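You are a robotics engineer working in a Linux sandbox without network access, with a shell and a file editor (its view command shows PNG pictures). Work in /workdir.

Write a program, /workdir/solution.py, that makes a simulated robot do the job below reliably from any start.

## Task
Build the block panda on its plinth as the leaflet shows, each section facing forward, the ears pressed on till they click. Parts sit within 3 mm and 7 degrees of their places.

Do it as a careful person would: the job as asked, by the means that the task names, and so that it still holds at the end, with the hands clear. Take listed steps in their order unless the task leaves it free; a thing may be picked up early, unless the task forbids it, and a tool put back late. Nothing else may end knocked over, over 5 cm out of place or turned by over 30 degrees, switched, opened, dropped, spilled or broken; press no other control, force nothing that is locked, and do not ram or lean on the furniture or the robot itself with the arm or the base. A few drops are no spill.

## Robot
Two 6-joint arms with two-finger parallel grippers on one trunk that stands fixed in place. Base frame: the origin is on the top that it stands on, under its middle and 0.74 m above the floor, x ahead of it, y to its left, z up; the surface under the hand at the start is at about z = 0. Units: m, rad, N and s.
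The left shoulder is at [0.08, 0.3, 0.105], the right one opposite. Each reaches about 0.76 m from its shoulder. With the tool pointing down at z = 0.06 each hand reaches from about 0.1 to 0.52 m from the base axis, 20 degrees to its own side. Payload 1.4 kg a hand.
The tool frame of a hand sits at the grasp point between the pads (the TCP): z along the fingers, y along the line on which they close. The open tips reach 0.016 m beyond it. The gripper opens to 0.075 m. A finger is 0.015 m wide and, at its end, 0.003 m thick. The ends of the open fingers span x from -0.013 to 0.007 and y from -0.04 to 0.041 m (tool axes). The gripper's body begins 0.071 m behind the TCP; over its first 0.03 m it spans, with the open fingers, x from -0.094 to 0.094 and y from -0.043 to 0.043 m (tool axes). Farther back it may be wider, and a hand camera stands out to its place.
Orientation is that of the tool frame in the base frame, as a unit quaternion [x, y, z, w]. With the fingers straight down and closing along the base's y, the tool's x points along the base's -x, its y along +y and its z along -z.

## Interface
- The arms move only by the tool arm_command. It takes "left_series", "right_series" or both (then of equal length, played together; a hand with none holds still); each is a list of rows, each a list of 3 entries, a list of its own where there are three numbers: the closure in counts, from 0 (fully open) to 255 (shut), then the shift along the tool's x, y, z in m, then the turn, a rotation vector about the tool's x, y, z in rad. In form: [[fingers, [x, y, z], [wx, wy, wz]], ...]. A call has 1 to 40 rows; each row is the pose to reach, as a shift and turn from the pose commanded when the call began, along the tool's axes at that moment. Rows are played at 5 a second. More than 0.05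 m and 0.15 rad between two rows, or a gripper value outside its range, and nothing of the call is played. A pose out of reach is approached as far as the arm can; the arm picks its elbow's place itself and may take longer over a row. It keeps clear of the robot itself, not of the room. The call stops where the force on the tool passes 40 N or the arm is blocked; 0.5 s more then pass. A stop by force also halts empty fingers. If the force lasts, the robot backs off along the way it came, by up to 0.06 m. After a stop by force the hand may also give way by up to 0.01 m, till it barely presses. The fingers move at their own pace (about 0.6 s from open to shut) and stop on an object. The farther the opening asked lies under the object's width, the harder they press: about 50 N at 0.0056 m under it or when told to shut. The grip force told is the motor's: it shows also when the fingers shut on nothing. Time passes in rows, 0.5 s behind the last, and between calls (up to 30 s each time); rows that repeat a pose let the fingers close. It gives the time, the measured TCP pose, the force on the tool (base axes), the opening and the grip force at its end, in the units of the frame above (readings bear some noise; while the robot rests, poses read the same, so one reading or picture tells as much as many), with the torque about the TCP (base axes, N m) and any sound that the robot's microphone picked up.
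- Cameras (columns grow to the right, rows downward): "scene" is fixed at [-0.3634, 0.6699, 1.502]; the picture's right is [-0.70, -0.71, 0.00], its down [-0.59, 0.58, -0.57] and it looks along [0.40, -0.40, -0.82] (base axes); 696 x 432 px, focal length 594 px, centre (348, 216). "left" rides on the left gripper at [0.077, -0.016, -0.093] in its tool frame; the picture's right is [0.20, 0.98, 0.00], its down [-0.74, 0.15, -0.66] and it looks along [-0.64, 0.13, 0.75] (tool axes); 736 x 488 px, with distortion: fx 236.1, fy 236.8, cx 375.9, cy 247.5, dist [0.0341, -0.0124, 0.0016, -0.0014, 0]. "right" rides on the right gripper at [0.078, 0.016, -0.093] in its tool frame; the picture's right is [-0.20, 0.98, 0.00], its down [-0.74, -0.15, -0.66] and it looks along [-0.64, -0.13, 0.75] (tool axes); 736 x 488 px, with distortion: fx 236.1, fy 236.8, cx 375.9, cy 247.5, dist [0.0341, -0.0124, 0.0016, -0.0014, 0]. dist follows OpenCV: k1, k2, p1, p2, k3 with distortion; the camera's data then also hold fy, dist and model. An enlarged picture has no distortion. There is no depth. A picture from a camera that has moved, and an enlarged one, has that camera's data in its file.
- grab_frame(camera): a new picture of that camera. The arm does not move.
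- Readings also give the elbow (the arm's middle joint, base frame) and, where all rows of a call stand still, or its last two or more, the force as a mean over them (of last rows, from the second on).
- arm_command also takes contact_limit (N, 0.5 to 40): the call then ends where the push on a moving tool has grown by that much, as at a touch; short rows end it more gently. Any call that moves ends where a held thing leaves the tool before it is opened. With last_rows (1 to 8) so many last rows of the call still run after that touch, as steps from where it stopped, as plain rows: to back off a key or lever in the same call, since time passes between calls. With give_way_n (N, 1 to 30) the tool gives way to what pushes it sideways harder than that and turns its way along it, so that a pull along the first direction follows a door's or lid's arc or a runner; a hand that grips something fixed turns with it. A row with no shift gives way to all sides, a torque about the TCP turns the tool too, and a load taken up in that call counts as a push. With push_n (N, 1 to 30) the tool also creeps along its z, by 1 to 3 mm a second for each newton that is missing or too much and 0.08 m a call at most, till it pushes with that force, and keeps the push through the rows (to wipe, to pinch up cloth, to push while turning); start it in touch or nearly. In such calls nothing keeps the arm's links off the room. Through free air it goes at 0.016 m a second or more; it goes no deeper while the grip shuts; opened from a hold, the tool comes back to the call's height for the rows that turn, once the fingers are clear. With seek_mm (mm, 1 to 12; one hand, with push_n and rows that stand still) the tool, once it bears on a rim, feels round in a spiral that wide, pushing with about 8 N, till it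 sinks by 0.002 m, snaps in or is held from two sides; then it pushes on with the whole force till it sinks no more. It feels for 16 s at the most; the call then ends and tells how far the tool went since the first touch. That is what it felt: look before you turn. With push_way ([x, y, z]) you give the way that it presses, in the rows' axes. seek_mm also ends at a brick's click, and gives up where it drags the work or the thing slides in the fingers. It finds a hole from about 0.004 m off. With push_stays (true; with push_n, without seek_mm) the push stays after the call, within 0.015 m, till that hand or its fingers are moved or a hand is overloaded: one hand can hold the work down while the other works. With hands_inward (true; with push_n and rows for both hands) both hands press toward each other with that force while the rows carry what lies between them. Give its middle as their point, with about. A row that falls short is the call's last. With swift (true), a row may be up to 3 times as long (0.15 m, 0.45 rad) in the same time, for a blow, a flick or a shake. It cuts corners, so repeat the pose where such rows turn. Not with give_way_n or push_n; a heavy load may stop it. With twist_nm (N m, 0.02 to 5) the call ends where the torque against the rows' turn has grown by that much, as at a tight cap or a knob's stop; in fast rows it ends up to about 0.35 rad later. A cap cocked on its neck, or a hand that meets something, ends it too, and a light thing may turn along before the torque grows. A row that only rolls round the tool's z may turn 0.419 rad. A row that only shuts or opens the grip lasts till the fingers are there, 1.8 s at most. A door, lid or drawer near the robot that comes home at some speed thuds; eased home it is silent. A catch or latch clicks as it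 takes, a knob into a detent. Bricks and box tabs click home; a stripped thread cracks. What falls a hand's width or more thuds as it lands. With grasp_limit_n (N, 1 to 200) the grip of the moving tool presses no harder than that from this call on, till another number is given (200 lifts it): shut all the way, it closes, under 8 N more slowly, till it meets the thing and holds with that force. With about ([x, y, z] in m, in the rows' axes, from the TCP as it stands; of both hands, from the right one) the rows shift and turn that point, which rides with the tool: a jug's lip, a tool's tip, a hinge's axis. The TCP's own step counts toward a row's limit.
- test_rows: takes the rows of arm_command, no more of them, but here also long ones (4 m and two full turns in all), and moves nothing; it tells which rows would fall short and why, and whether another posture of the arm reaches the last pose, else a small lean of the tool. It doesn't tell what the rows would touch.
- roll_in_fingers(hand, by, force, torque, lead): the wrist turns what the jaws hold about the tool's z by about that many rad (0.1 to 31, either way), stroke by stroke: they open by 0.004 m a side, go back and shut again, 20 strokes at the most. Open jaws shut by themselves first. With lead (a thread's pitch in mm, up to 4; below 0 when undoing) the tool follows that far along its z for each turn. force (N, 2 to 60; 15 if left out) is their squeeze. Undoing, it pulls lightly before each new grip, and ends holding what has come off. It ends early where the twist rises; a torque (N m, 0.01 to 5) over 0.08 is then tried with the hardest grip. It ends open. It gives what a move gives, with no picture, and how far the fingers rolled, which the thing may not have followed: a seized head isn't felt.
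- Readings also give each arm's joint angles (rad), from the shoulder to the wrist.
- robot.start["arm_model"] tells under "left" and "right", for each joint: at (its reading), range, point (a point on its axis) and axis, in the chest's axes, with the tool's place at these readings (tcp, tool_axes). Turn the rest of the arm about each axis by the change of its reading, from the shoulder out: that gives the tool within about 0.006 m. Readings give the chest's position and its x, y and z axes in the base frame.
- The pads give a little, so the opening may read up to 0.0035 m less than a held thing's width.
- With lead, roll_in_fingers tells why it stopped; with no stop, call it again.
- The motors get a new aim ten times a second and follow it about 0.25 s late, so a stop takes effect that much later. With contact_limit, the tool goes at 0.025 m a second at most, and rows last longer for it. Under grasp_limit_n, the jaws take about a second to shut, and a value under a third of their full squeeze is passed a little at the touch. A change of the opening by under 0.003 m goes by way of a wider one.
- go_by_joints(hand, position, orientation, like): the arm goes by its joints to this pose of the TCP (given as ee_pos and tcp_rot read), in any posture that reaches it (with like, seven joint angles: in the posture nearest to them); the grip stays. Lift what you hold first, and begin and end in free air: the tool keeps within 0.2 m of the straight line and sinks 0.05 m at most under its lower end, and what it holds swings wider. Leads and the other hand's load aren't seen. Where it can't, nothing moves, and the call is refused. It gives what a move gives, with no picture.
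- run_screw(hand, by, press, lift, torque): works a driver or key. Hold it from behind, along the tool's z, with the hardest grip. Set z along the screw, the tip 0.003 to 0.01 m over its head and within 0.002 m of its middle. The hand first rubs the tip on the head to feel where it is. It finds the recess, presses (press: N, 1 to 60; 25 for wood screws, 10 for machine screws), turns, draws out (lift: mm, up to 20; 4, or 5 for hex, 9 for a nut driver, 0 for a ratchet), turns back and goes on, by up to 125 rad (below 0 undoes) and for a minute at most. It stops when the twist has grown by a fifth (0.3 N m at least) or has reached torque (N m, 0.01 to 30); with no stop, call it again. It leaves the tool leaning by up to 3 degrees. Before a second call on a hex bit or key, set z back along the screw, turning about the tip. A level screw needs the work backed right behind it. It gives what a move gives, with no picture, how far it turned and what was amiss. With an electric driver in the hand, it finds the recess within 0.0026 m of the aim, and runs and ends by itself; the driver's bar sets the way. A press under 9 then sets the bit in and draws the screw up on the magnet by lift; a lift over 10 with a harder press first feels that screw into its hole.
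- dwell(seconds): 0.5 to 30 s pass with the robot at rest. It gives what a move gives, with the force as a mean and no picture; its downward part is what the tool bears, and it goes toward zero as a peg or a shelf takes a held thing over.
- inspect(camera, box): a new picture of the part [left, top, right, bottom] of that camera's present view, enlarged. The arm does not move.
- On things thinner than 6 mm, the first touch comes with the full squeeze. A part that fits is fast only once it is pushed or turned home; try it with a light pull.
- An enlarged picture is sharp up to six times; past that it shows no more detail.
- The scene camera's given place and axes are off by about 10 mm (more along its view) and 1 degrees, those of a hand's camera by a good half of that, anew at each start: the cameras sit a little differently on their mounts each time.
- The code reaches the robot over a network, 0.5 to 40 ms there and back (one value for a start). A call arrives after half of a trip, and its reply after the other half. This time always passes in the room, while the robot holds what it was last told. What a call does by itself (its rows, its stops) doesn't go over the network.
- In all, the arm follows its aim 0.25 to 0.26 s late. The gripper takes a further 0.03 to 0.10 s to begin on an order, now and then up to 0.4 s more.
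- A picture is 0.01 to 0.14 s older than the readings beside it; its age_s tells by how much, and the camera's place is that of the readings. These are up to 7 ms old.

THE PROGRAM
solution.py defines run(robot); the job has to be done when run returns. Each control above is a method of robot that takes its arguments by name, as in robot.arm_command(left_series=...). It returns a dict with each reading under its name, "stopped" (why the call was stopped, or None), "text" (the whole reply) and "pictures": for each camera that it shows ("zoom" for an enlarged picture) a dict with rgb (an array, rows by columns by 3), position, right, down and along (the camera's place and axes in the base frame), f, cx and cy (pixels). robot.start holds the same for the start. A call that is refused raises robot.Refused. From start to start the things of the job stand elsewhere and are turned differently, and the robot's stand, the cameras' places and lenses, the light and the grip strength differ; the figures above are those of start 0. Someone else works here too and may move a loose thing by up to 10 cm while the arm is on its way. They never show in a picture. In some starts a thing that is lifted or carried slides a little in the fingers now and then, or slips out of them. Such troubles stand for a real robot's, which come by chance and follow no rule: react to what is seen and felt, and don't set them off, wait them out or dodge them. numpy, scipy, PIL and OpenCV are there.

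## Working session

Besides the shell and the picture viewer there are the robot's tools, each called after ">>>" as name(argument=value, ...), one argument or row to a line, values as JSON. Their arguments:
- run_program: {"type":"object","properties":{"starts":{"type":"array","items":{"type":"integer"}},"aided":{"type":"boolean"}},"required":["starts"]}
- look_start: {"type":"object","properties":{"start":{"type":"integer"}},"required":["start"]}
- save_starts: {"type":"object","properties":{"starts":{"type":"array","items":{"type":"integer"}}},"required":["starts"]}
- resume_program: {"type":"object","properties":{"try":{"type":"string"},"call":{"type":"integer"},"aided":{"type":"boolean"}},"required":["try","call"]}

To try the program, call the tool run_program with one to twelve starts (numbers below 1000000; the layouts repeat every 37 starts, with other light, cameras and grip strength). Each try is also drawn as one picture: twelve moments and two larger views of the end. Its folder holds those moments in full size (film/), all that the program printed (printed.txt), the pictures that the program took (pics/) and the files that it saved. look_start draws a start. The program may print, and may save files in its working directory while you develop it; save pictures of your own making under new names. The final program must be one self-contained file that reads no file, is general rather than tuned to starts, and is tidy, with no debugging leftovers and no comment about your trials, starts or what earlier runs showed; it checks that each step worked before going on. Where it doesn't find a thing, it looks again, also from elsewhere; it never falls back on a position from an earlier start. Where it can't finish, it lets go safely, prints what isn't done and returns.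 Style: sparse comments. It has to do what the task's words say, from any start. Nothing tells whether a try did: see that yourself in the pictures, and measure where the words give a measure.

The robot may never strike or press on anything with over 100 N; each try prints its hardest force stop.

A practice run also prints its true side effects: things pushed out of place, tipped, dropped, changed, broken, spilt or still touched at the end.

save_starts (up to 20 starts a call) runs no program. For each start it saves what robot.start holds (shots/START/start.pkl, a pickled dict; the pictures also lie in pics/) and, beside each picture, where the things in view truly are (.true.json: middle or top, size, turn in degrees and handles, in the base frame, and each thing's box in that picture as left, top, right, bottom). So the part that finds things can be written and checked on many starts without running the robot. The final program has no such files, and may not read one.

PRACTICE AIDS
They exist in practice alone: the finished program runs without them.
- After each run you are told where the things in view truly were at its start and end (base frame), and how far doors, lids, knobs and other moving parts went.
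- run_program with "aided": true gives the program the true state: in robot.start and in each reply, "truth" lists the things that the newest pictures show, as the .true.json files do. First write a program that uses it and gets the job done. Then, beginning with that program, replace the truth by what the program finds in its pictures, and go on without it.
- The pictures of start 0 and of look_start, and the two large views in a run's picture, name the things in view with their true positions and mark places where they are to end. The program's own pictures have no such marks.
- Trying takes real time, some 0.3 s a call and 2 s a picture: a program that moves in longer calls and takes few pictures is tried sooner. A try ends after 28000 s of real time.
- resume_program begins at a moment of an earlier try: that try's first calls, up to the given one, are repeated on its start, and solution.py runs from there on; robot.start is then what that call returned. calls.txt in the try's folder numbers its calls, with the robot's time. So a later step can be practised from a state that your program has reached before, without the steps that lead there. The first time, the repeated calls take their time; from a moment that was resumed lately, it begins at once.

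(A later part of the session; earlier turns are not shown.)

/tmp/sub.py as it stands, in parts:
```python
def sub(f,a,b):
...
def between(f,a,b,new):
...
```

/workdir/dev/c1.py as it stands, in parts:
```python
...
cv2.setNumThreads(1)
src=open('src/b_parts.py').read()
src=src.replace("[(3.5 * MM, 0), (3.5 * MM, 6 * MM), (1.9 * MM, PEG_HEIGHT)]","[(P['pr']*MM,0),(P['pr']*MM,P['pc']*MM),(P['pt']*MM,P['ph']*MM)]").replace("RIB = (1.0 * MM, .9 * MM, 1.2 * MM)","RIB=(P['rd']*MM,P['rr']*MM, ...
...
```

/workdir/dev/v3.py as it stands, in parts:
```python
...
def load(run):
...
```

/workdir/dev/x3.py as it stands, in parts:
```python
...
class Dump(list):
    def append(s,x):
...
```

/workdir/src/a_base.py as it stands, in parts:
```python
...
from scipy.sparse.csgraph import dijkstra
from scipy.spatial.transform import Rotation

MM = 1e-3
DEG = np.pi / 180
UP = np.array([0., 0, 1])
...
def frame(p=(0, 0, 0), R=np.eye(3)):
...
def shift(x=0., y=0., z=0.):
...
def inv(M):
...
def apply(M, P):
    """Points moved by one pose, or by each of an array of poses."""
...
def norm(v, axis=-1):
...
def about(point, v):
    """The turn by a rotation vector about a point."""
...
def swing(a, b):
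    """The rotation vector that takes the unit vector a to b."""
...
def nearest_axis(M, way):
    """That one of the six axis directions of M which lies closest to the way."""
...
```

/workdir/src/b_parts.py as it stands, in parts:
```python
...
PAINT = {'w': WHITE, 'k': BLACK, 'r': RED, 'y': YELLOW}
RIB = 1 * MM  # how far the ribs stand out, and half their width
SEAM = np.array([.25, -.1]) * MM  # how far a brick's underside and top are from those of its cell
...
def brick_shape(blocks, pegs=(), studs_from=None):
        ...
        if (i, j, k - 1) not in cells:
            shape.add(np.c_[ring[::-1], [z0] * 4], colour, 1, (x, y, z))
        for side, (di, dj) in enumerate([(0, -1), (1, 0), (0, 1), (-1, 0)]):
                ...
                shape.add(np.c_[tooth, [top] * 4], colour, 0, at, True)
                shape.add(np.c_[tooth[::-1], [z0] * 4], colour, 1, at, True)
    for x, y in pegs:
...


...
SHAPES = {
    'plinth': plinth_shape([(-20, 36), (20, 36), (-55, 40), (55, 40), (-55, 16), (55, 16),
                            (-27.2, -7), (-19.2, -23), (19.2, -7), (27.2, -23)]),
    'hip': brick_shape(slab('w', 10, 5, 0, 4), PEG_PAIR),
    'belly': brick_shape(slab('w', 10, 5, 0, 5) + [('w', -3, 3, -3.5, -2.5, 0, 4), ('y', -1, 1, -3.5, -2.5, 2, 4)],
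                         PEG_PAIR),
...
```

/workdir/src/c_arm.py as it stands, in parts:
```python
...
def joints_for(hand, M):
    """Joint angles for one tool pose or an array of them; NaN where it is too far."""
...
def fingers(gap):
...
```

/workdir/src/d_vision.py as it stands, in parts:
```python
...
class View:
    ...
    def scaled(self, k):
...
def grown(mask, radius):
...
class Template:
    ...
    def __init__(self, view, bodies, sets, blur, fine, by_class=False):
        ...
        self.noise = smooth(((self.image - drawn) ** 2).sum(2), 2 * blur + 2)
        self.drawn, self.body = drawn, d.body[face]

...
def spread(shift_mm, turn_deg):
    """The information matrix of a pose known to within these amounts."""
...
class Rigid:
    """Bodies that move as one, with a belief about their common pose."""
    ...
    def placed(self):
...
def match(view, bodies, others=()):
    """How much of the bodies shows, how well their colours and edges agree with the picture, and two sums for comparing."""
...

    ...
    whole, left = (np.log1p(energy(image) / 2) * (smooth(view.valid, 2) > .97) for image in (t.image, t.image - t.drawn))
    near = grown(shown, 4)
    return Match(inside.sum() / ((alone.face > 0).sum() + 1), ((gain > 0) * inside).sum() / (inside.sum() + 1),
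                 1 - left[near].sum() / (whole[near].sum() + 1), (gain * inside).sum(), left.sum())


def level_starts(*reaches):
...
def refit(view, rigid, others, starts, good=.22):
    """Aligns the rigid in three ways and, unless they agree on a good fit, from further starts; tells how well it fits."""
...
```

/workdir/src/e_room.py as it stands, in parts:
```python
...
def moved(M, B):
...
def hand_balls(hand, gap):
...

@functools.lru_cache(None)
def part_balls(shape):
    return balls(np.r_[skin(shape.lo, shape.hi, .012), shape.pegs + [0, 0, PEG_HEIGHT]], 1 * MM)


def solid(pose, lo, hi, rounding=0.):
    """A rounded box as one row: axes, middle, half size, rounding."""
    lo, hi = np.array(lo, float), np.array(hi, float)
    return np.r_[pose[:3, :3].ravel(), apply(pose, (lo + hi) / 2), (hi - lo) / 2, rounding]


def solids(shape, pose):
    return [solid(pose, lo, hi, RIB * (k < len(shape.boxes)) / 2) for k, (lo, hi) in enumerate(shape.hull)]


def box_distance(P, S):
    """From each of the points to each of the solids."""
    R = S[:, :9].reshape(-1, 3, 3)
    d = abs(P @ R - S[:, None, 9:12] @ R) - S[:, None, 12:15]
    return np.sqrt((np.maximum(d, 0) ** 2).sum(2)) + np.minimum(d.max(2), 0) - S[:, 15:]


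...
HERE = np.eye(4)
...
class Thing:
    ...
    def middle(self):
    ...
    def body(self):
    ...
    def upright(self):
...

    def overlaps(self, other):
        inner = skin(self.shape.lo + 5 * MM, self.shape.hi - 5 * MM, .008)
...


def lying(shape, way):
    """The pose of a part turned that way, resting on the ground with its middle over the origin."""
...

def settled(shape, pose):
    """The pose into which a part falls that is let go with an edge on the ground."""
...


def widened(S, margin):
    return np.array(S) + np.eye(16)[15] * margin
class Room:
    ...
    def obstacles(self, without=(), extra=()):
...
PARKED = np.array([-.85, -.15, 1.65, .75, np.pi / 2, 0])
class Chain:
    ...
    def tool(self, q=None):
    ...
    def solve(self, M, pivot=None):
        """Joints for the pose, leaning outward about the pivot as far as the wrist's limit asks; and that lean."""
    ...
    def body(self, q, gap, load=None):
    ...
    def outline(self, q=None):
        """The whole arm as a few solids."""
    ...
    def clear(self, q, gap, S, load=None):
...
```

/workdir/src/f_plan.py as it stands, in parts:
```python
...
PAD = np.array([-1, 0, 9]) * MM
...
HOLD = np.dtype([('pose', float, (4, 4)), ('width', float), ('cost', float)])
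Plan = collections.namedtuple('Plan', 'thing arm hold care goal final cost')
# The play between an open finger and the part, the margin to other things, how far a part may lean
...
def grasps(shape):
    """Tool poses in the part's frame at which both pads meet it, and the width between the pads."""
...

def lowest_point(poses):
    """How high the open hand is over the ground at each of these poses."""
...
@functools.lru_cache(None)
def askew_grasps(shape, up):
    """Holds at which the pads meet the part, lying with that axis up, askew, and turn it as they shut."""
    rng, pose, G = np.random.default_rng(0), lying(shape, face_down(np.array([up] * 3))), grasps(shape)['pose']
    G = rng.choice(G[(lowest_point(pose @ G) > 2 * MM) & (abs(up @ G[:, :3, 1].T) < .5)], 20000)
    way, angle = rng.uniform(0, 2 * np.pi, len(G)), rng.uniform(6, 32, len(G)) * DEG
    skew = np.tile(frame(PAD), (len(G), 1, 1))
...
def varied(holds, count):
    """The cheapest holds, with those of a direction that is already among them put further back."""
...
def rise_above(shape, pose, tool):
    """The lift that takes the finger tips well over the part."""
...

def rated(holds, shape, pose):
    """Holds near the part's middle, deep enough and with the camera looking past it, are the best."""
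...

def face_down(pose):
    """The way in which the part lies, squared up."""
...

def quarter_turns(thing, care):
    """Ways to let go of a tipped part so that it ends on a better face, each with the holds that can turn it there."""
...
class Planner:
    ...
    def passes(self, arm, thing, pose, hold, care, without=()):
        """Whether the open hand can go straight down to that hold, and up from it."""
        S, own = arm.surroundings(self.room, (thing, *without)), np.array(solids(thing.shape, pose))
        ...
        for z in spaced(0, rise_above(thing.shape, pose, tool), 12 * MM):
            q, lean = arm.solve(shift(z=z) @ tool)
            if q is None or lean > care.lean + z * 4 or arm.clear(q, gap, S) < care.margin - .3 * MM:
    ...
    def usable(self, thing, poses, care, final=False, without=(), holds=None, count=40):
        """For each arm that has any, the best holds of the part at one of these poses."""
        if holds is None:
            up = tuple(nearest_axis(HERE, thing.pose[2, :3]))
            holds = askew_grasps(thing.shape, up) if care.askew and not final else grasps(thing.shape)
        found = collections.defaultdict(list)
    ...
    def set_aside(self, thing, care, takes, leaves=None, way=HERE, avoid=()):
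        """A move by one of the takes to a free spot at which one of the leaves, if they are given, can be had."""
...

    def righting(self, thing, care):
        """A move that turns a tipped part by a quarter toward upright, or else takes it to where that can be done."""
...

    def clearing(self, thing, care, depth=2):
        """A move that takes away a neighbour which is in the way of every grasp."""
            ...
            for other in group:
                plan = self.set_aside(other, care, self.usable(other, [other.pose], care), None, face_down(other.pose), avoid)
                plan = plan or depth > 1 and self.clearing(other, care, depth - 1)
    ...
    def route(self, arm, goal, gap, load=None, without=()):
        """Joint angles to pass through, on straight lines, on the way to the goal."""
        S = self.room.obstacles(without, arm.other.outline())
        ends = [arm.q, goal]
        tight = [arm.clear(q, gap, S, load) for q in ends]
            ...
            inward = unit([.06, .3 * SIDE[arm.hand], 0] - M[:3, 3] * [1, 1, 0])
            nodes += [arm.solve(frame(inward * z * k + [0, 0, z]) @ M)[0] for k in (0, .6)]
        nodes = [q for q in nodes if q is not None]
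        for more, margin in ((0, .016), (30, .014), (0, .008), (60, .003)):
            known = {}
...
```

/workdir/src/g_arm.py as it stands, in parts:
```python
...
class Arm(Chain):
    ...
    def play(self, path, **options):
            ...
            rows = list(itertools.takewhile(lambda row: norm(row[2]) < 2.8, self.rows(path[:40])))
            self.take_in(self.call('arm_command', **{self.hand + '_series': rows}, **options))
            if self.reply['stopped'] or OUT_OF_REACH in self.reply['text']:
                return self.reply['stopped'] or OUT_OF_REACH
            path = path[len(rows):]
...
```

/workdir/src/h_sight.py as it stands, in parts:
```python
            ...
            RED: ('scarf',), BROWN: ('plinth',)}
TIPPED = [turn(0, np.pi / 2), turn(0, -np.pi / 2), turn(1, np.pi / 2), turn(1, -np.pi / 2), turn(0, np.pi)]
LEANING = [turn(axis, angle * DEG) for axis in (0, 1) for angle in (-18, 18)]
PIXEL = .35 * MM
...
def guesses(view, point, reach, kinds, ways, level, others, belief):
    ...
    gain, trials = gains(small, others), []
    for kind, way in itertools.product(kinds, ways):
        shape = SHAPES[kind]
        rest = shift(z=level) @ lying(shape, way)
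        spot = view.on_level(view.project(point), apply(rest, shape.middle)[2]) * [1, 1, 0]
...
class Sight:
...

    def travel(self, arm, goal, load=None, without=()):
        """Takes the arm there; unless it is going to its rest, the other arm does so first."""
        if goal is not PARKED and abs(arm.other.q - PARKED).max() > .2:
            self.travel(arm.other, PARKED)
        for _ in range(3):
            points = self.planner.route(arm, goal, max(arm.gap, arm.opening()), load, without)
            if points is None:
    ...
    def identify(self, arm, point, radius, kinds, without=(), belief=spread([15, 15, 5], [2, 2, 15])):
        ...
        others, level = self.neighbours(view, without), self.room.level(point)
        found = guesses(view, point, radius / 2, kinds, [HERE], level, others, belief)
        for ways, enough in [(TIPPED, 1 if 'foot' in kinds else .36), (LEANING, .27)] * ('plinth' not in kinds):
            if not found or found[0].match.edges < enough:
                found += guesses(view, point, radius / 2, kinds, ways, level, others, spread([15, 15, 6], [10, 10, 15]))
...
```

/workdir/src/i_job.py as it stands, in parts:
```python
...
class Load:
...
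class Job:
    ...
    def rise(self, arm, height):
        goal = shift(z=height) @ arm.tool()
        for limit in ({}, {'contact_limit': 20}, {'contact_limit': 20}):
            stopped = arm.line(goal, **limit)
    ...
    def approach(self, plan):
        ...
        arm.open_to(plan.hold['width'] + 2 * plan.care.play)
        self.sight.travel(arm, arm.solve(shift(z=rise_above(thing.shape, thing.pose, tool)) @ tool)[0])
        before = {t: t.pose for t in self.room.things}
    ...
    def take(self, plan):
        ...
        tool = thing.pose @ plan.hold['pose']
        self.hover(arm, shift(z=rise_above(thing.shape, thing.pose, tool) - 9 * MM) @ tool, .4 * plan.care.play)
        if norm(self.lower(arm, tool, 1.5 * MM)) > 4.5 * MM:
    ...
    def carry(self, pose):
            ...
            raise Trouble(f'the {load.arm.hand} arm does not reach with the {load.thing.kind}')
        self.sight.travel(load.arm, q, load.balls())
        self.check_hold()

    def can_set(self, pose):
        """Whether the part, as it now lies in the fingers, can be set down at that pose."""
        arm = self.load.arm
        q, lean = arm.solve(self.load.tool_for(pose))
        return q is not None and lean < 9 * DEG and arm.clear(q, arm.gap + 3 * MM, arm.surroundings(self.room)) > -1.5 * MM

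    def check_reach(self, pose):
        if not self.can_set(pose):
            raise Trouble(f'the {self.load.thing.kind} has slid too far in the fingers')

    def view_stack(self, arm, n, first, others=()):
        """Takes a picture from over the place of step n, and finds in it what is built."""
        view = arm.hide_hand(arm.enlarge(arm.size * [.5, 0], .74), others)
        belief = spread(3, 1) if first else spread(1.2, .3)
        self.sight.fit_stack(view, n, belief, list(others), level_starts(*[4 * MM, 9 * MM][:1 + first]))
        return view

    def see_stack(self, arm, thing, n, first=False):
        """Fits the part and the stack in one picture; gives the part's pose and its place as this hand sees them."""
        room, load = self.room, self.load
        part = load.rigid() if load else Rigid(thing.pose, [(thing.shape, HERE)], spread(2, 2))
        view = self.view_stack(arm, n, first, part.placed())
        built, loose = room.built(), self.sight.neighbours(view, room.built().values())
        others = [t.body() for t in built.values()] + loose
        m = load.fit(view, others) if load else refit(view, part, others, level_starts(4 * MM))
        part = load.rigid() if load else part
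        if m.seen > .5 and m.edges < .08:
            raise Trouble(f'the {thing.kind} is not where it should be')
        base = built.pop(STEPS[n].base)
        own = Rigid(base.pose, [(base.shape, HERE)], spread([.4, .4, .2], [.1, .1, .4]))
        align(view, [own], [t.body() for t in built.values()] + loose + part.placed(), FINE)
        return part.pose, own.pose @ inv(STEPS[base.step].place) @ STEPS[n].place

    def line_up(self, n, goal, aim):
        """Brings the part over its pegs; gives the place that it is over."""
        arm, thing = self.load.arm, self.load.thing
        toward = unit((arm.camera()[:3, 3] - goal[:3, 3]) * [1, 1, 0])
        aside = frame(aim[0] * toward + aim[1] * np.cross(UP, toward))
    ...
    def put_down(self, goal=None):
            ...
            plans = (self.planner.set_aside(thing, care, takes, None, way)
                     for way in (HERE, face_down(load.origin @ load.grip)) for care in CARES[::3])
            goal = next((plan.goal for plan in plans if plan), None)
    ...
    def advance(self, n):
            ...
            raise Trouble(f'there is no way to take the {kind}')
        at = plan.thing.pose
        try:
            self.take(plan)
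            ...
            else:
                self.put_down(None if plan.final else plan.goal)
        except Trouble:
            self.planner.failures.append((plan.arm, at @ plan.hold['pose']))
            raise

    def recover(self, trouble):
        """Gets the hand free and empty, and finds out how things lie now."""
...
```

```bash
cd /workdir; sed -n '/built 1 /,$p' runs/023_start8/detail.txt | cut -c1-230 | head -75
```

```text
STATE call 78 built 1 t 142 82
PLAN 0.1s ('hip', 'right', True, 0, 40, 'tilt', 18, 18)
  play l 26  err [-1.  -0.8 -2.7 -0.3  0.2  0. ] F [-2. -2. -4.] gap 74.9  
travel 4.5s left [0.31 0.58 0.26] [-1.  -0.8 -2.7 -0.3  0.2  0. ]
  play r 25  err [ 1.7 -1.4  0.3 -0.3 -0.3 -0.4] F [-2. -3. -0.] gap 48.9  
travel 8.5s right [0.21 0.03 0.07] [ 1.7 -1.4  0.3 -0.3 -0.3 -0.4]
  refit 70 1.1s hip [1.04 0.99 0.39] [-0.5 -0.7  1.7 -0.5  0.4 -0. ]
  play r 2 {'contact_limit': 20} err [ 0.3  0.9 -0.8  0.1 -0.1  0.4] F [-1. -0.  0.] gap 48.9  
  play r 6 {'contact_limit': 12} err [ 0.2  0.6  0.9  0.  -0.1 -0.1] F [-1. -2.  1.] gap 48.9  
  play r 3  err [-0.3  0.1  0.   0.   0.1  0. ] F [-2. -3.  1.] gap 39.5  
  play r 4  err [ 0.8 -0.3 -1.8 -0.  -0.  -0. ] F [ 0.  1. -2.] gap 39.5  
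  refit 71 0.8s hip [0.98 0.99 0.4 ] [ 0.4  0.6 -0.6 -0.2  0.   0.2]
 grip [ 0.44 -0.41  1.45 -0.09  0.17 -0.14]
  play r 15  err [-35.8  -2.7  49.   -0.2   0.2   0.2] F [4. 3. 2.] gap 0.0 STOP stopped in row 12 (right hand): the held thing left the tool; the comm 
TROUBLE the right arm was stopped on its way
  play r 4  err [-0.2  0.3 -0.7  0.   0.2  0. ] F [3. 3. 0.] gap 0.0  
  play r 12  err [ 0.1 -0.2  0.9 -0.2 -0.3  0.2] F [3. 2. 2.] gap 74.6  
travel 1.6s right [ 0.35 -0.09  0.15] [ 0.1 -0.2  0.9 -0.2 -0.3  0.2]
  refit 72 0.7s plinth [0.98 0.99 0.37] [ 1.4  1.2  2.2  0.2 -0.1  0.1]
  play r 16  err [ 0.7 -0.2 -0.6  0.2 -0.1 -0.4] F [0. 1. 0.] gap 74.6  
travel 2.7s right [ 0.31 -0.13  0.17] [ 0.7 -0.2 -0.6  0.2 -0.1 -0.4]
 guess 75 2.0s  [0.23 0.03] [('head', -82788, [1.02, 0.97, 0.02]), ('head', -83054, [1.02, 0.96, 0.01])]
 guess 76 2.8s tipped [0.23 0.03] [('hip', -81134, [1.04, 0.96, 0.04]), ('snout', -83191, [1.01, 0.84, -0.0])]
 guess 77 3.0s tipped [0.23 0.03] [('hip', -76672, [1.02, 0.99, 0.16]), ('belly', -80914, [1.03, 0.85, 0.06])]
  play r 17  err [-1.2 -0.4  0.9  0.1  0.3  0.4] F [0. 1. 0.] gap 74.6  
travel 5.5s right [ 0.29 -0.07  0.16] [-1.2 -0.4  0.9  0.1  0.3  0.4]
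  play r 12  err [-0.8 -1.4  0.4 -0.2 -0.2 -0.4] F [-3. -1. -2.] gap 74.6  
travel 2.1s right [ 0.42 -0.17  0.18] [-0.8 -1.4  0.4 -0.2 -0.2 -0.4]
 guess 80 2.3s  [0.23 0.04] [('eyes', -87127, [0.95, 0.91, 0.01]), ('belly', -87288, [1.01, 0.94, 0.0])]
 guess 81 5.2s tipped [0.23 0.04] [('hip', -85587, [1.04, 0.97, 0.04]), ('head', -85928, [1.04, 0.91, 0.04])]
 guess 82 3.8s tipped [0.23 0.04] [('hip', -82342, [1.03, 0.99, 0.13]), ('belly', -85313, [1.04, 0.91, 0.04])]
 guess 83 0.9s  [ 0.24 -0.03] [('shoulder', -30416, [0.55, 0.85, 0.03]), ('leg', -30698, [0.86, 0.93, -0.01])]
 guess 84 4.1s tipped [ 0.24 -0.03] [('shoulder', -27957, [0.92, 0.9, -0.01]), ('shoulder', -28437, [0.91, 0.91, -0.03])]
 guess 85 2.6s tipped [ 0.24 -0.03] [('shoulder', -27739, [0.91, 0.91, -0.01]), ('shoulder', -29250, [1.01, 0.9, -0.04])]
  play r 17  err [ 2.3  1.6  0.1  0.1 -0.   0.4] F [-6.  1. -3.] gap 74.6  
travel 4.0s right [ 0.48 -0.4   0.17] [ 2.3  1.6  0.1  0.1 -0.   0.4]
  play r 14  err [ 1.7  1.  -1.4 -0.  -0.1 -0.4] F [5. 3. 2.] gap 74.6  
travel 2.1s right [ 0.32 -0.05  0.15] [ 1.7  1.  -1.4 -0.  -0.1 -0.4]
 guess 88 1.6s  [0.24 0.02] [('belly', -62967, [1.04, 0.99, 0.03]), ('head', -63607, [1.03, 0.96, 0.01])]
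 guess 89 3.2s tipped [0.24 0.02] [('belly', -63047, [1.03, 0.98, 0.01]), ('head', -63290, [1.04, 0.97, 0.01])]
 guess 90 2.8s tipped [0.24 0.02] [('hip', -57924, [1.02, 0.99, 0.13]), ('belly', -61806, [1.02, 0.98, 0.04])]
  play r 17  err [-2.1 -0.8  1.7  0.2 -0.1  0.3] F [-8. -7. -3.] gap 74.6  
travel 5.3s right [0.37 0.18 0.15] [-2.1 -0.8  1.7  0.2 -0.1  0.3]
 guess 92 2.4s  [ 0.24 -0.01] [('hip', -68063, [1.02, 0.99, 0.02]), ('belly', -69454, [1.02, 0.91, -0.02])]
 guess 93 5.5s tipped [ 0.24 -0.01] [('hip', -64354, [1.04, 0.99, 0.07]), ('belly', -66240, [1.01, 0.98, 0.03])]
 guess 94 2.8s tipped [ 0.24 -0.01] [('hip', -63130, [1.05, 0.99, 0.09]), ('hip', -66012, [1.03, 0.98, 0.03])]
  play r 17  err [ 3.3  1.8 -0.6 -0.  -0.2 -0.1] F [-1. -0. -1.] gap 74.6  
travel 5.4s right [ 0.23 -0.29  0.13] [ 3.3  1.8 -0.6 -0.  -0.2 -0.1]
  play r 14  err [-1.  -0.7  2.1  0.   0.2  0.2] F [ 0.  3. -3.] gap 74.6  
travel 2.1s right [ 0.03 -0.48  0.15] [-1.  -0.7  2.1  0.   0.2  0.2]
  play r 25  err [-0.  -0.1 -0.3 -0.3  0.   0.1] F [2. 2. 1.] gap 74.6  
travel 3.8s right [ 0.24 -0.14  0.15] [-0.  -0.1 -0.3 -0.3  0.   0.1]
 guess 98 1.8s  [0.24 0.02] [('head', -76043, [1.02, 0.99, 0.02]), ('hip', -78290, [1.02, 0.97, -0.02])]
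 guess 99 3.9s tipped [0.24 0.02] [('hip', -66873, [1.01, 1.0, 0.25]), ('belly', -76277, [1.01, 0.96, 0.02])]
 guess 100 2.6s tipped [0.24 0.02] [('hip', -67044, [1.01, 1.0, 0.25]), ('hip', -68497, [1.01, 0.99, 0.21])]
ADMIT hip [0.239 0.009 0.032] 171 TIPPED
  play r 7  err [-1.8  0.8 -0.4 -0.   0.   0.2] F [-2. -5. -1.] gap 74.6  
travel 5.9s right [0.24 0.   0.15] [-1.8  0.8 -0.4 -0.   0.   0.2]
 guess 101 1.7s  [0.24 0.01] [('head', -53251, [1.02, 0.99, 0.1]), ('head', -53610, [1.02, 0.99, 0.1])]
 guess 102 3.4s tipped [0.24 0.01] [('hip', -46971, [1.02, 1.0, 0.28]), ('head', -53058, [1.02, 0.99, 0.1])]
ADMIT hip [0.241 0.01  0.036] 6258 TIPPED
second look hip 171
STATE call 120 built 1 t 152 258
PLAN 5.0s None
  play r 8  err [ 0.8 -2.1 -0.8 -0.5 -0.   0.4] F [2. 5. 3.] gap 74.6  
travel 3.8s right [0.23 0.03 0.16] [ 0.8 -2.1 -0.8 -0.5 -0.   0.4]
 guess 104 1.9s  [0.24 0.01] [('head', -57717, [1.01, 0.96, 0.06]), ('head', -58062, [1.01, 0.97, 0.07])]
 guess 105 1.9s tipped [0.24 0.01] [('hip', -51455, [1.02, 1.0, 0.27]), ('head', -55811, [1.02, 0.98, 0.11])]
ADMIT hip [0.241 0.012 0.036] 10614 TIPPED
second look hip 6258
TROUBLE there is no way to take the hip
  play r 8  err [-0.3 -0.6 -0.6  0.5 -0.3 -0.4] F [-6. -1. -3.] gap 74.6  
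travel 1.9s right [ 0.4  -0.09  0.17] [-0.3 -0.6 -0.6  0.5 -0.3 -0.4]
  refit 107 0.5s plinth [0.98 0.99 0.3 ] [-1.9  2.  -1.3 -0.4  0.  -0. ]
STATE call 126 built 1 t 152 275
```

```bash
cd /workdir; for s in 12 16; do grep -B7 -A9 "TROUBLE the left arm was stopped" runs/023_start$s/detail.txt | cut -c1-200; echo; done
```

```text
  play l 2 {'contact_limit': 20} err [-0.3  1.2  0.2  0.1  0.   0.2] F [ 1. -1.  1.] gap 65.0  
  play l 6 {'contact_limit': 12} err [-1.  -0.5 -1.1  0.   0.   0.1] F [ 0. -0.  1.] gap 65.0  
  play l 3  err [-0.5 -0.5  0.  -0.3  0.1 -0.1] F [ 0. -0.  0.] gap 55.4  
  play l 4  err [ 0.4  0.1 -0.  -0.1 -0.  -0.1] F [-0. -0. -2.] gap 55.4  
  refit 222 0.3s snout [1.   0.92 0.31] [ 0.3  0.4 -0.1  0.2 -0.3 -0. ]
 grip [ 1.37 -0.08 -1.14 -0.03  0.36  0.02]
  play l 49  err [-346.6  371.8   27.4    7.9    9.4  -47.8] F [0. 2. 1.] gap 0.0 STOP stopped in row 9 (left hand): the held thing left the tool; the comman 
TROUBLE the left arm was stopped on its way
  play l 4  err [ 0.1 -0.1 -0.  -0.   0.  -0.1] F [-1.  1.  1.] gap 0.0  
  play l 20  err [ 2.1  1.7 -0.8  0.3  0.2  0.5] F [1. 1. 1.] gap 75.0  
travel 2.8s left [0.31 0.21 0.19] [ 2.1  1.7 -0.8  0.3  0.2  0.5]
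  refit 223 0.7s plinth [0.99 0.98 0.41] [-0.1  2.5 -1.1  0.2  0.9  0.7]
  play l 16  err [ 1.9 -0.2 -1.8 -0.3 -0.4 -0.2] F [-0.  2.  2.] gap 75.0  
travel 2.3s left [0.01 0.52 0.18] [ 1.9 -0.2 -1.8 -0.3 -0.4 -0.2]
 guess 226 1.5s  [-0.03  0.54] [('snout', -5616, [0.91, 0.93, 0.49]), ('eyes', -11233, [0.92, 0.91, 0.31])]
ADMIT snout [-0.033  0.534  0.015] 5618 
 guess 227 0.2s  [0.01 0.64] []

  play l 2 {'contact_limit': 19} err [ 0.6 -1.2  1.9 -0.1 -0.1 -0. ] F [-2.  1. -0.] gap 57.6  
  play l 3  err [ 0.8  0.5  0.9 -0.4 -0.3  0.1] F [ 5. -4.  1.] gap 47.4  
  play l 4  err [-1.   0.4 -0.9  0.1  0.2 -0.2] F [-5.  3. -2.] gap 47.4  
  refit 103 0.4s belly [1.01 0.99 0.28] [ 0.3  0.3 -1.3  0.3  0.2 -0.3]
  refit 104 2.2s belly [1.01 0.99 0.28] [ 0.3  0.3 -1.3  0.3  0.2 -0.2]
 grip [3.36 0.36 1.26 0.26 0.54 0.1 ]
  play l 19  err [175.4 -93.4 110.8  -8.6  -9.3 -25.4] F [-3.  4. -2.] gap 0.0 STOP stopped in row 7 (left hand): the held thing left the tool; the comman 
TROUBLE the left arm was stopped on its way
  play l 4  err [ 0.3  0.2 -0.   0.  -0.   0.1] F [-2.  3.  0.] gap 0.0  
  play l 10  err [ 2.2 -0.6 -0.8  0.3 -0.2 -0.5] F [ 3. -1.  2.] gap 75.0  
travel 1.7s left [0.33 0.16 0.18] [ 2.2 -0.6 -0.8  0.3 -0.2 -0.5]
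  refit 105 1.0s plinth [0.98 0.99 0.34] [ 2.1  2.6 -0.2 -0.  -0.   0.2]
 guess 107 2.5s  [ 0.53 -0.1 ] [('belly', -64381, [1.01, 0.93, 0.06]), ('eyes', -66062, [1.01, 0.91, 0.0])]
 guess 108 2.3s tipped [ 0.53 -0.1 ] [('belly', -62244, [1.0, 0.94, 0.12]), ('belly', -63382, [1.0, 0.94, 0.1])]
 guess 109 2.5s tipped [ 0.53 -0.1 ] [('belly', -57111, [1.0, 0.98, 0.3]), ('belly', -59697, [1.0, 0.98, 0.21])]
ADMIT belly [ 0.522 -0.088  0.02 ] 3846 
STATE call 154 built 2 t 280 222
```

```bash
cd /workdir; python - <<'EOF'
import pickle
print([t for t in pickle.load(open('/workdir/runs/023_start8/end.pkl','rb')) if 'hip' in t['name']])
exec(open('/workdir/dev/env.py').read())
st=pickle.load(open('/workdir/runs/023_start8/state126.pkl','rb'))
for k,p,*_ in st['things']:
    if k in('hip',): print(k,p.round(3))
EOF
python dev/v3.py 023_start8 370 99 102 -93 -77 | head
```

```text
[{'name': 'hip section', 'centre': [0.234, 0.012, 0.025], 'size': [0.08, 0.04, 0.033], 'yaw': 104.0, 'tilt': 152, 'foot_top_z': [0.001, 0.049]}]
hip [[-0.163  0.868 -0.469  0.246]
 [ 0.986  0.124 -0.113  0.013]
 [-0.039 -0.48  -0.876  0.047]
 [ 0.     0.     0.     1.   ]]
```

View /workdir/m.png

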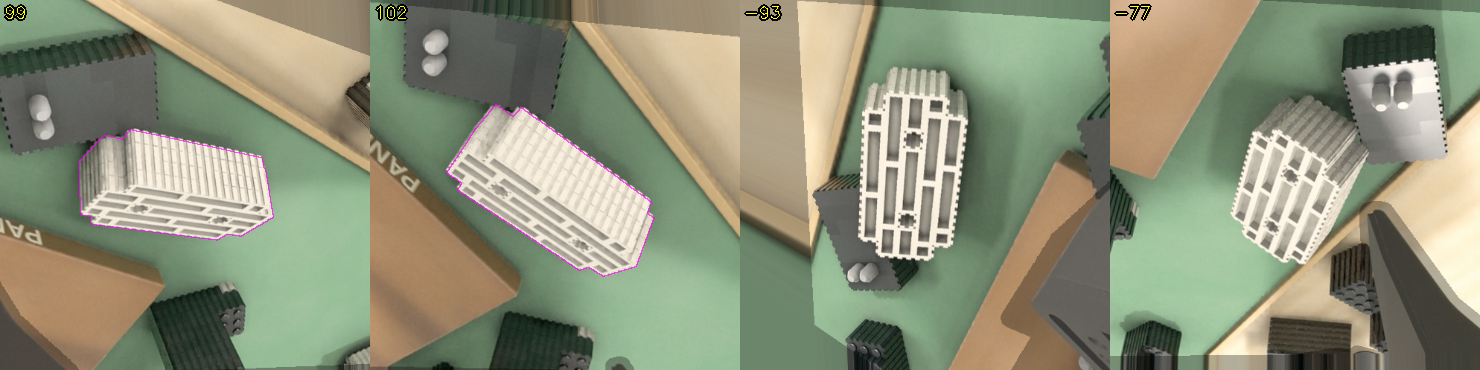

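```bash
cd /workdir; cp -r src /tmp/src_before_handover; python - <<'EOF'
exec(open('/workdir/dev/sub.py').read())
sub('src/a_base.py',"from scipy.spatial.transform","from scipy.spatial import ConvexHull\nfrom scipy.spatial.distance import cdist\nfrom scipy.spatial.transform")
# ways of lying
between('src/e_room.py','def settled(','def widened(','''@functools.lru_cache(None)
def rests(shape):
    """The ways in which a part can lie on level ground; the first is upright."""
    planes = np.unique(np.round(ConvexHull(shape.corners).equations, 5), axis=0)
    normals, heights = planes[:, :3], -planes @ [*shape.middle, 1]
    feet = shape.middle + normals * heights[:, None]
    downs = normals[((feet @ normals.T + planes[:, 3]).max(1) < .02 * MM) & (normals[:, 2] > -.9)]
    return [HERE] + [frame(R=Rotation.align_vectors([UP], [-down])[0].as_matrix()) for down in downs]


def nearest_rest(shape, pose):
    return max(rests(shape), key=lambda way: way[2, :3] @ pose[2, :3])


def settled(shape, pose):
    """The pose into which a part falls that is let go with an edge on the ground."""
    P = apply(pose, shape.corners)
    return about(P[P[:, 2].argmin()], swing(pose[:3, :3] @ nearest_rest(shape, pose)[2, :3], UP)) @ pose


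''')
between('src/f_plan.py','def face_down(','def quarter_turns(','')
sub('src/f_plan.py','''def askew_grasps(shape, up):
    """Holds at which the pads meet the part, lying with that axis up, askew, and turn it as they shut."""
    rng, pose, G = np.random.default_rng(0), lying(shape, face_down(np.array([up] * 3))), grasps(shape)['pose']
    G = rng.choice(G[(lowest_point(pose @ G) > 2 * MM) & (abs(up @ G[:, :3, 1].T) < .5)], 20000)
''','''def askew_grasps(shape, way):
    """Holds at which the pads meet the part, lying that way, askew, and turn it as they shut."""
    rng, pose, G = np.random.default_rng(0), lying(shape, np.reshape(way, (4, 4))), grasps(shape)['pose']
    G = rng.choice(G[(lowest_point(pose @ G) > 2 * MM) & (abs(pose @ G)[:, 2, 1] < .6)], 20000)
''')
sub('src/f_plan.py','''            up = tuple(nearest_axis(HERE, thing.pose[2, :3]))
            holds = askew_grasps(thing.shape, up) if''','''            holds = askew_grasps(thing.shape, tuple(thing.way().flat)) if''')
sub('src/f_plan.py',"None, face_down(other.pose), avoid)","None, other.way(), avoid)")
sub('src/e_room.py','''    def overlaps(self''','''    def way(self):
        return nearest_rest(self.shape, self.pose)

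    def overlaps(self''')
sub('src/i_job.py',"face_down(load.origin @ load.grip)","nearest_rest(thing.shape, load.origin @ load.grip)")
# slanted way in and out
sub('src/f_plan.py','''def rated(holds''','''def above(tool, height):
    """The tool raised by that much, along the planes of its pads where these slant."""
    across = tool[:3, 1] * (abs(tool[2, 1]) < .6)
    way = UP - across * across[2]
    return frame(way * height / way[2]) @ tool


def rated(holds''')
sub('src/f_plan.py',"q, lean = arm.solve(shift(z=z) @ tool)","q, lean = arm.solve(above(tool, z))")
sub('src/f_plan.py','"""Whether the open hand can go straight down to that hold','"""Whether the open hand can go down to that hold')
sub('src/i_job.py',"        goal = shift(z=height) @ arm.tool()\n","        goal = shift(z=height) @ arm.tool() if self.load else above(arm.tool(), height)\n")
sub('src/i_job.py',"arm.solve(shift(z=rise_above(thing.shape, thing.pose, tool)) @ tool)[0])","arm.solve(above(tool, rise_above(thing.shape, thing.pose, tool)))[0])")
sub('src/i_job.py',"self.hover(arm, shift(z=rise_above(thing.shape, thing.pose, tool) - 9 * MM) @ tool, .4","self.hover(arm, above(tool, rise_above(thing.shape, thing.pose, tool) - 9 * MM), .4")
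# handover planning
sub('src/f_plan.py',"Plan = collections.namedtuple('Plan', 'thing arm hold care goal final cost')","""STANDOFF, PASSING_PLAY = shift(z=-55 * MM), 8 * MM
# A plan that has a second hold passes the part to the other hand at its goal.
Plan = collections.namedtuple('Plan', 'thing arm hold care goal final cost second', defaults=[None])""")
sub('src/f_plan.py','''def lowest_point(''','''def end_grasps(shape):
    """Holds that leave room on the part for a second hand."""
    holds = grasps(shape)
    aside = apply(holds['pose'], PAD[None])[:, 0] - shape.middle
    return holds[abs(aside[:, np.argmax(shape.hi - shape.lo)]) > 14 * MM]


def lowest_point(''')
between('src/f_plan.py','    def righting(','    def clearing(','''    def meeting_place(self, giver, first, second):
        """A pose of the part in the air at which both hands can take their holds and draw back from them."""
        n, hands = 20000, [(giver, first['pose']), (giver.other, second['pose'])]
        poses = np.tile(HERE, (n, 1, 1))
        poses[:, :3, :3] = Rotation.random(n, random_state=self.rng).as_matrix()
        poses[:, :3, 3] = self.rng.uniform([.2, -.2, .17], [.42, .2, .32], (n, 3))
        ends = [(arm, joints_for(arm.hand, poses @ G @ back)) for arm, G in hands for back in (HERE, STANDOFF)]
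        slack = np.min([arm.slack(Q) for arm, Q in ends], 0)
        over_stack = np.exp(-(norm((poses[:, :3, 3] - self.room.plinth.middle())[:, :2]) / .15) ** 2)
        cost = 4 * np.exp(-np.maximum(slack, 0) / (15 * DEG)) + 8 * poses[:, 2, 3] + over_stack
        cost += sum(np.maximum((poses @ G)[:, 2, 2], 0) for _, G in hands)
        for k in [k for k in np.argsort(cost) if slack[k] > 10 * DEG][:150]:
            postures = {arm: Q[k] for arm, Q in ends[::2]}
            S = {arm: self.room.obstacles(extra=arm.other.outline(postures[arm.other])[:3]) for arm in postures}
            if all(arm.clear(Q[k], WIDEST, S[arm]) > .025 for arm, Q in ends):
                return poses[k]
        return None

    def handover(self, thing, care):
        """A move in which one hand passes the part to the other, which can then stand it upright."""
        shape, holds, stand, plans = thing.shape, end_grasps(thing.shape), lying(thing.shape, HERE), []
        M = stand @ holds['pose']
        seconds = holds[(abs(M[:, 2, 1]) < .1) & (M[:, 2, 2] < -.85) & (lowest_point(M) > 4 * MM)]
        seconds = varied(rated(seconds, shape, stand), 120)
        for arm, takes in self.usable(thing, [thing.pose], care, holds=holds, count=20).items():
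            for first, second in itertools.product(takes, seconds):
                A, B = (moved(h['pose'], hand_balls(a.hand, h['width'] + PASSING_PLAY)) for a, h in ((arm, first), (arm.other, second)))
                gap = (cdist(A[:, :3], B[:, :3]) - A[:, 3:] - B[:, 3]).min()
                if gap > 9 * MM:
                    cost = first['cost'] + second['cost'] + 20 * np.exp(-gap / (8 * MM))
                    plans.append(Plan(thing, arm, first, care, None, False, cost, second))
        for plan in sorted(plans, key=lambda p: p.cost)[:40:4]:
            goal = self.meeting_place(plan.arm, plan.hold, plan.second)
            if goal is not None:
                return plan._replace(goal=goal)
        return None

    def righting(self, thing, care):
        """A move that turns a tipped part upright or toward that, or else takes it to where that can be done."""
        plan, turns = self.handover(thing, care), quarter_turns(thing, care)
        for way, holds in turns:
            plan = plan or self.set_aside(thing, care, self.usable(thing, [thing.pose], care, holds=holds), way=way)
        if plan:
            return plan
        leaves = dict.fromkeys(self.arms, varied(turns[-1][1], 40)) if turns else None
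        return self.set_aside(thing, care, self.usable(thing, [thing.pose], care), leaves, thing.way())

''')
sub('src/f_plan.py',"""        S = self.room.obstacles(without, arm.other.outline())
""","""        held = [s for t in self.room.held if load is None for s in solids(*t.body())]
        S = self.room.obstacles(without, arm.other.outline() + held)
""")
sub('src/f_plan.py',"""for k in (0, .6)]
""","""for k in (0, .6)]
            nodes += [arm.solve(M @ shift(z=-z))[0]] * bool(held)
""")
sub('src/h_sight.py','''    def travel(self, arm, goal, load=None, without=()):
        """Takes the arm there; unless it is going to its rest, the other arm does so first."""
        if goal is not PARKED and abs''','''    def travel(self, arm, goal, load=None, alone=True):
        """Takes the arm there; as a rule the other arm first goes to its rest."""
        if alone and goal is not PARKED and abs''')
sub('src/h_sight.py',"arm.opening()), load, without)","arm.opening()), load)")
sub('src/g_arm.py',"""            self.take_in(self.call('arm_command', **{self.hand + '_series': rows}, **options))
""","""            self.take_in(self.call('arm_command', **{self.hand + '_series': rows}, **options))
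            self.other.take_in(self.reply)
""")
# seeing tipped parts
between('src/h_sight.py',"TIPPED = [","LEANING = ","")
sub('src/h_sight.py',"""    for kind, way in itertools.product(kinds, ways):
        shape = SHAPES[kind]
""","""    for kind, way in [(kind, way) for kind in kinds for way in ways(SHAPES[kind])]:
        shape = SHAPES[kind]
""")
sub('src/h_sight.py',"""kinds, [HERE], level, others, belief)
        for ways, enough in [(TIPPED, 1 if 'foot' in kinds else .36), (LEANING, .27)] * ('plinth' not in kinds):
""","""kinds, lambda shape: [HERE], level, others, belief)
        further = [(lambda shape: rests(shape)[1:], 1 if 'foot' in kinds else .36), (lambda shape: LEANING, .27)]
        for ways, enough in further * ('plinth' not in kinds):
""")
sub('src/d_vision.py',"self.drawn, self.body = drawn, d.body[face]","self.drawn, self.body, self.kind = drawn, d.body[face], d.kind[group]")
sub('src/d_vision.py',"    near = grown(shown, 4)\n","    near = grown(shown, 4) & grown(t.kind != UNDERSIDE, 2)\n")
sub('src/b_parts.py',"[z0] * 4], colour, 1, (x, y, z))","[z0] * 4], colour, UNDERSIDE, (x, y, z))")
sub('src/b_parts.py',"[z0] * 4], colour, 1, at, True)","[z0] * 4], colour, UNDERSIDE, at, True)")
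sub('src/b_parts.py',"RIB = 1 * MM","UNDERSIDE = 1  # the kind of face whose hollows are not modelled\nRIB = 1 * MM")
# doing it
sub('src/i_job.py',"""        self.sight.travel(load.arm, q, load.balls())
        self.check_hold()
""",'''        try:
            self.sight.travel(load.arm, q, load.balls())
        finally:
            self.check_hold()

    def see_offer(self, taker, doubt):
        """Finds the part, with the fingers that hold it, as the other hand sees it."""
        load = self.load
        thing, hand = load.thing, [(shape, inv(load.grip) @ M) for shape, M in fingers(load.arm.gap)]
        view = self.close_view(taker, thing.body())
        rigid = Rigid(thing.pose, [(thing.shape, HERE)] + hand, spread(doubt, doubt / 3))
        starts = [np.r_[view.pose[:3, :3] @ d[:3], 0, 0, 0] for d in level_starts(doubt * MM)]
        refit(view, rigid, [], starts)
        if match(view.scaled(.5), rigid.placed()[:1], rigid.placed()[1:]).edges < .1:
            raise Trouble(f'the {taker.hand} hand does not find the {thing.kind} in the other')
        thing.pose = rigid.pose

    def hand_over(self, pose, hold):
        """Passes the part, at that pose in the air, to the other hand."""
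        self.carry(pose)
        self.see_load()
        old = self.load
        giver, taker, thing, gap = old.arm, old.arm.other, old.thing, hold['width'] + 2 * PASSING_PLAY
        thing.pose = old.pose()
        q = taker.solve(thing.pose @ hold['pose'] @ STANDOFF)[0]
        if q is None:
            raise Trouble(f'the {taker.hand} arm does not reach the other')
        taker.open_to(gap)
        self.sight.travel(taker, q, alone=False)
        try:
            for doubt, short in ((8, 28 * MM), (2, 0)):
                self.see_offer(taker, doubt)
                left = self.lower(taker, thing.pose @ hold['pose'] @ shift(z=-short), 1.5 * MM)
            if norm(left) > 5 * MM:
                raise Trouble(f'the fingers do not get round the {thing.kind}')
            new = Load(taker, thing, taker.tool(), old.play)
            taker.set_fingers(0)
            if abs(taker.gap - hold['width']) > 5 * MM:
                raise Trouble(f'the {thing.kind} is not between the fingers')
        except FAULTS:
            taker.set_fingers(gap)
            taker.line(taker.tool() @ STANDOFF)
            raise
        self.load, new.width, new.grip = new, taker.gap, new.squared()
        new.origin = new.tool_for(self.planner.upright_at(thing, old.origin @ old.grip))
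        giver.set_fingers(giver.gap + 2 * PASSING_PLAY)
        giver.line(giver.tool() @ STANDOFF)
        thing.pose = new.pose()
        self.sight.travel(giver, PARKED)
        self.see_load(3, 4, .6)
''')
sub('src/i_job.py',"new.tool_for(self.planner.upright_at(thing, old.origin @ old.grip))","new.tool_for(self.upright_at(thing, apply(old.origin @ old.grip, thing.shape.middle), taker, new.grip))")
sub('src/i_job.py',"""        new.origin = new.tool_for(self.upright_at(thing, apply(old.origin @ old.grip, thing.shape.middle), taker, new.grip))
""","""        new.origin = None
""")
sub('src/i_job.py',"""            else:
                self.put_down(None if plan.final else plan.goal)
        except Trouble:
            self.planner.failures.append((plan.arm, at @ plan.hold['pose']))
            raise
""","""            elif plan.second is not None:
                self.hand_over(plan.goal, plan.second)
                self.put_down()
            else:
                self.put_down(None if plan.final else plan.goal)
        except Trouble:
            self.planner.failures.append((plan.arm, at @ plan.hold['pose']))
            raise
        if tipped:
            plan.thing.lead = plan.thing.looks = 0
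            self.sight.second_look(plan.thing)
""")
sub('src/i_job.py',"        at = plan.thing.pose\n","        at, tipped = plan.thing.pose, not plan.thing.upright()\n")
EOF
grep -n "origin" src/i_job.py; grep -n "nearest_axis" src/*.py; grep -n "without" src/f_plan.py | tail -4; cat dev/t14.py | cut -c1-260
```

```text
29:    """A part between the fingers; grip is its pose in the tool's frame, origin the tool's pose when it was taken."""
31:    def __init__(self, arm, thing, origin, play):
32:        self.arm, self.thing, self.origin, self.play = arm, thing, origin, play
33:        self.grip, self.width = inv(origin) @ thing.pose, arm.gap
169:        origin = arm.tool()
174:        self.load = load = Load(arm, thing, origin, plan.care.play)
233:        new.origin = None
361:                     for way in (HERE, nearest_rest(thing.shape, load.origin @ load.grip)) for care in CARES[::3])
378:        if apart(load.arm.tool(), load.origin) > .05:
379:            self.carry(shift(z=HOVER) @ load.origin @ load.grip)
380:        self.lower(load.arm, load.origin, 3 * MM, 3 * MM)
src/a_base.py:93:def nearest_axis(M, way):
src/i_job.py:47:        grip = about(PAD, swing(nearest_axis(self.grip, across), across)) @ self.grip
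310:        def free(without):
311:            return self.usable(thing, [thing.pose], care, without=without, count=1)
336:    def route(self, arm, goal, gap, load=None, without=()):
339:        S = self.room.obstacles(without, arm.other.outline() + held)
exec(open('/workdir/dev/t12.py').read().split("if __name__")[0])
rng=np.random.default_rng(int(sys.argv[1]));kinds=sys.argv[3:] or ['arm','leg','foot','ear']
for trial in range(int(sys.argv[2])):
    st=rng.integers(20);room=room_of(st);arms=[Chain(h) for h in HANDS];P=Planner(room,arms);pl=room.things[0]
    for a,b in zip(arms,arms[::-1]): a.other=b;a.offsets=rng.normal(size=6)*2*DEG
    kind=rng.choice(kinds);n=rng.choice([i for i,s in enumerate(STEPS) if s.kind==kind]);w=rng.integers(5)
    for i in range(1,n):
        if room.loose(STEPS[i].kind): t=room.loose(STEPS[i].kind)[0];t.step=i;t.pose=room.place(i)
    if not room.loose(kind): continue
    t=room.loose(kind)[0];p=t.middle();t.pose=shift(*p[:2],room.level(p))@turn(2,rng.uniform(0,7))@lying(t.shape,TIPPED[w]);goal=room.place(n);res='';t0=time.time()
    for _ in range(6):
        m=P.next_move([t],[goal]+[goal@HALF_TURN]*(kind in SYMMETRIC))
        if not m: res+=' FAIL';break
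        res+=' '+'*'*CARES.index(m.care)+('' if m.thing is t else '('+m.thing.kind+')')+m.arm.hand[0]+'[%d>%d]'%(tilt_of(m.thing.pose@m.hold['pose'])/DEG,tilt_of(m.goal@m.hold['pose'])/DEG)
        m.thing.pose=settled(m.thing.shape,m.goal);res+='%d'%round(m.thing.pose[2,2])
        if m.final: break
    print(st,kind,'way',w,p[:2].round(2),res,round(time.time()-t0,1),flush=True)
```

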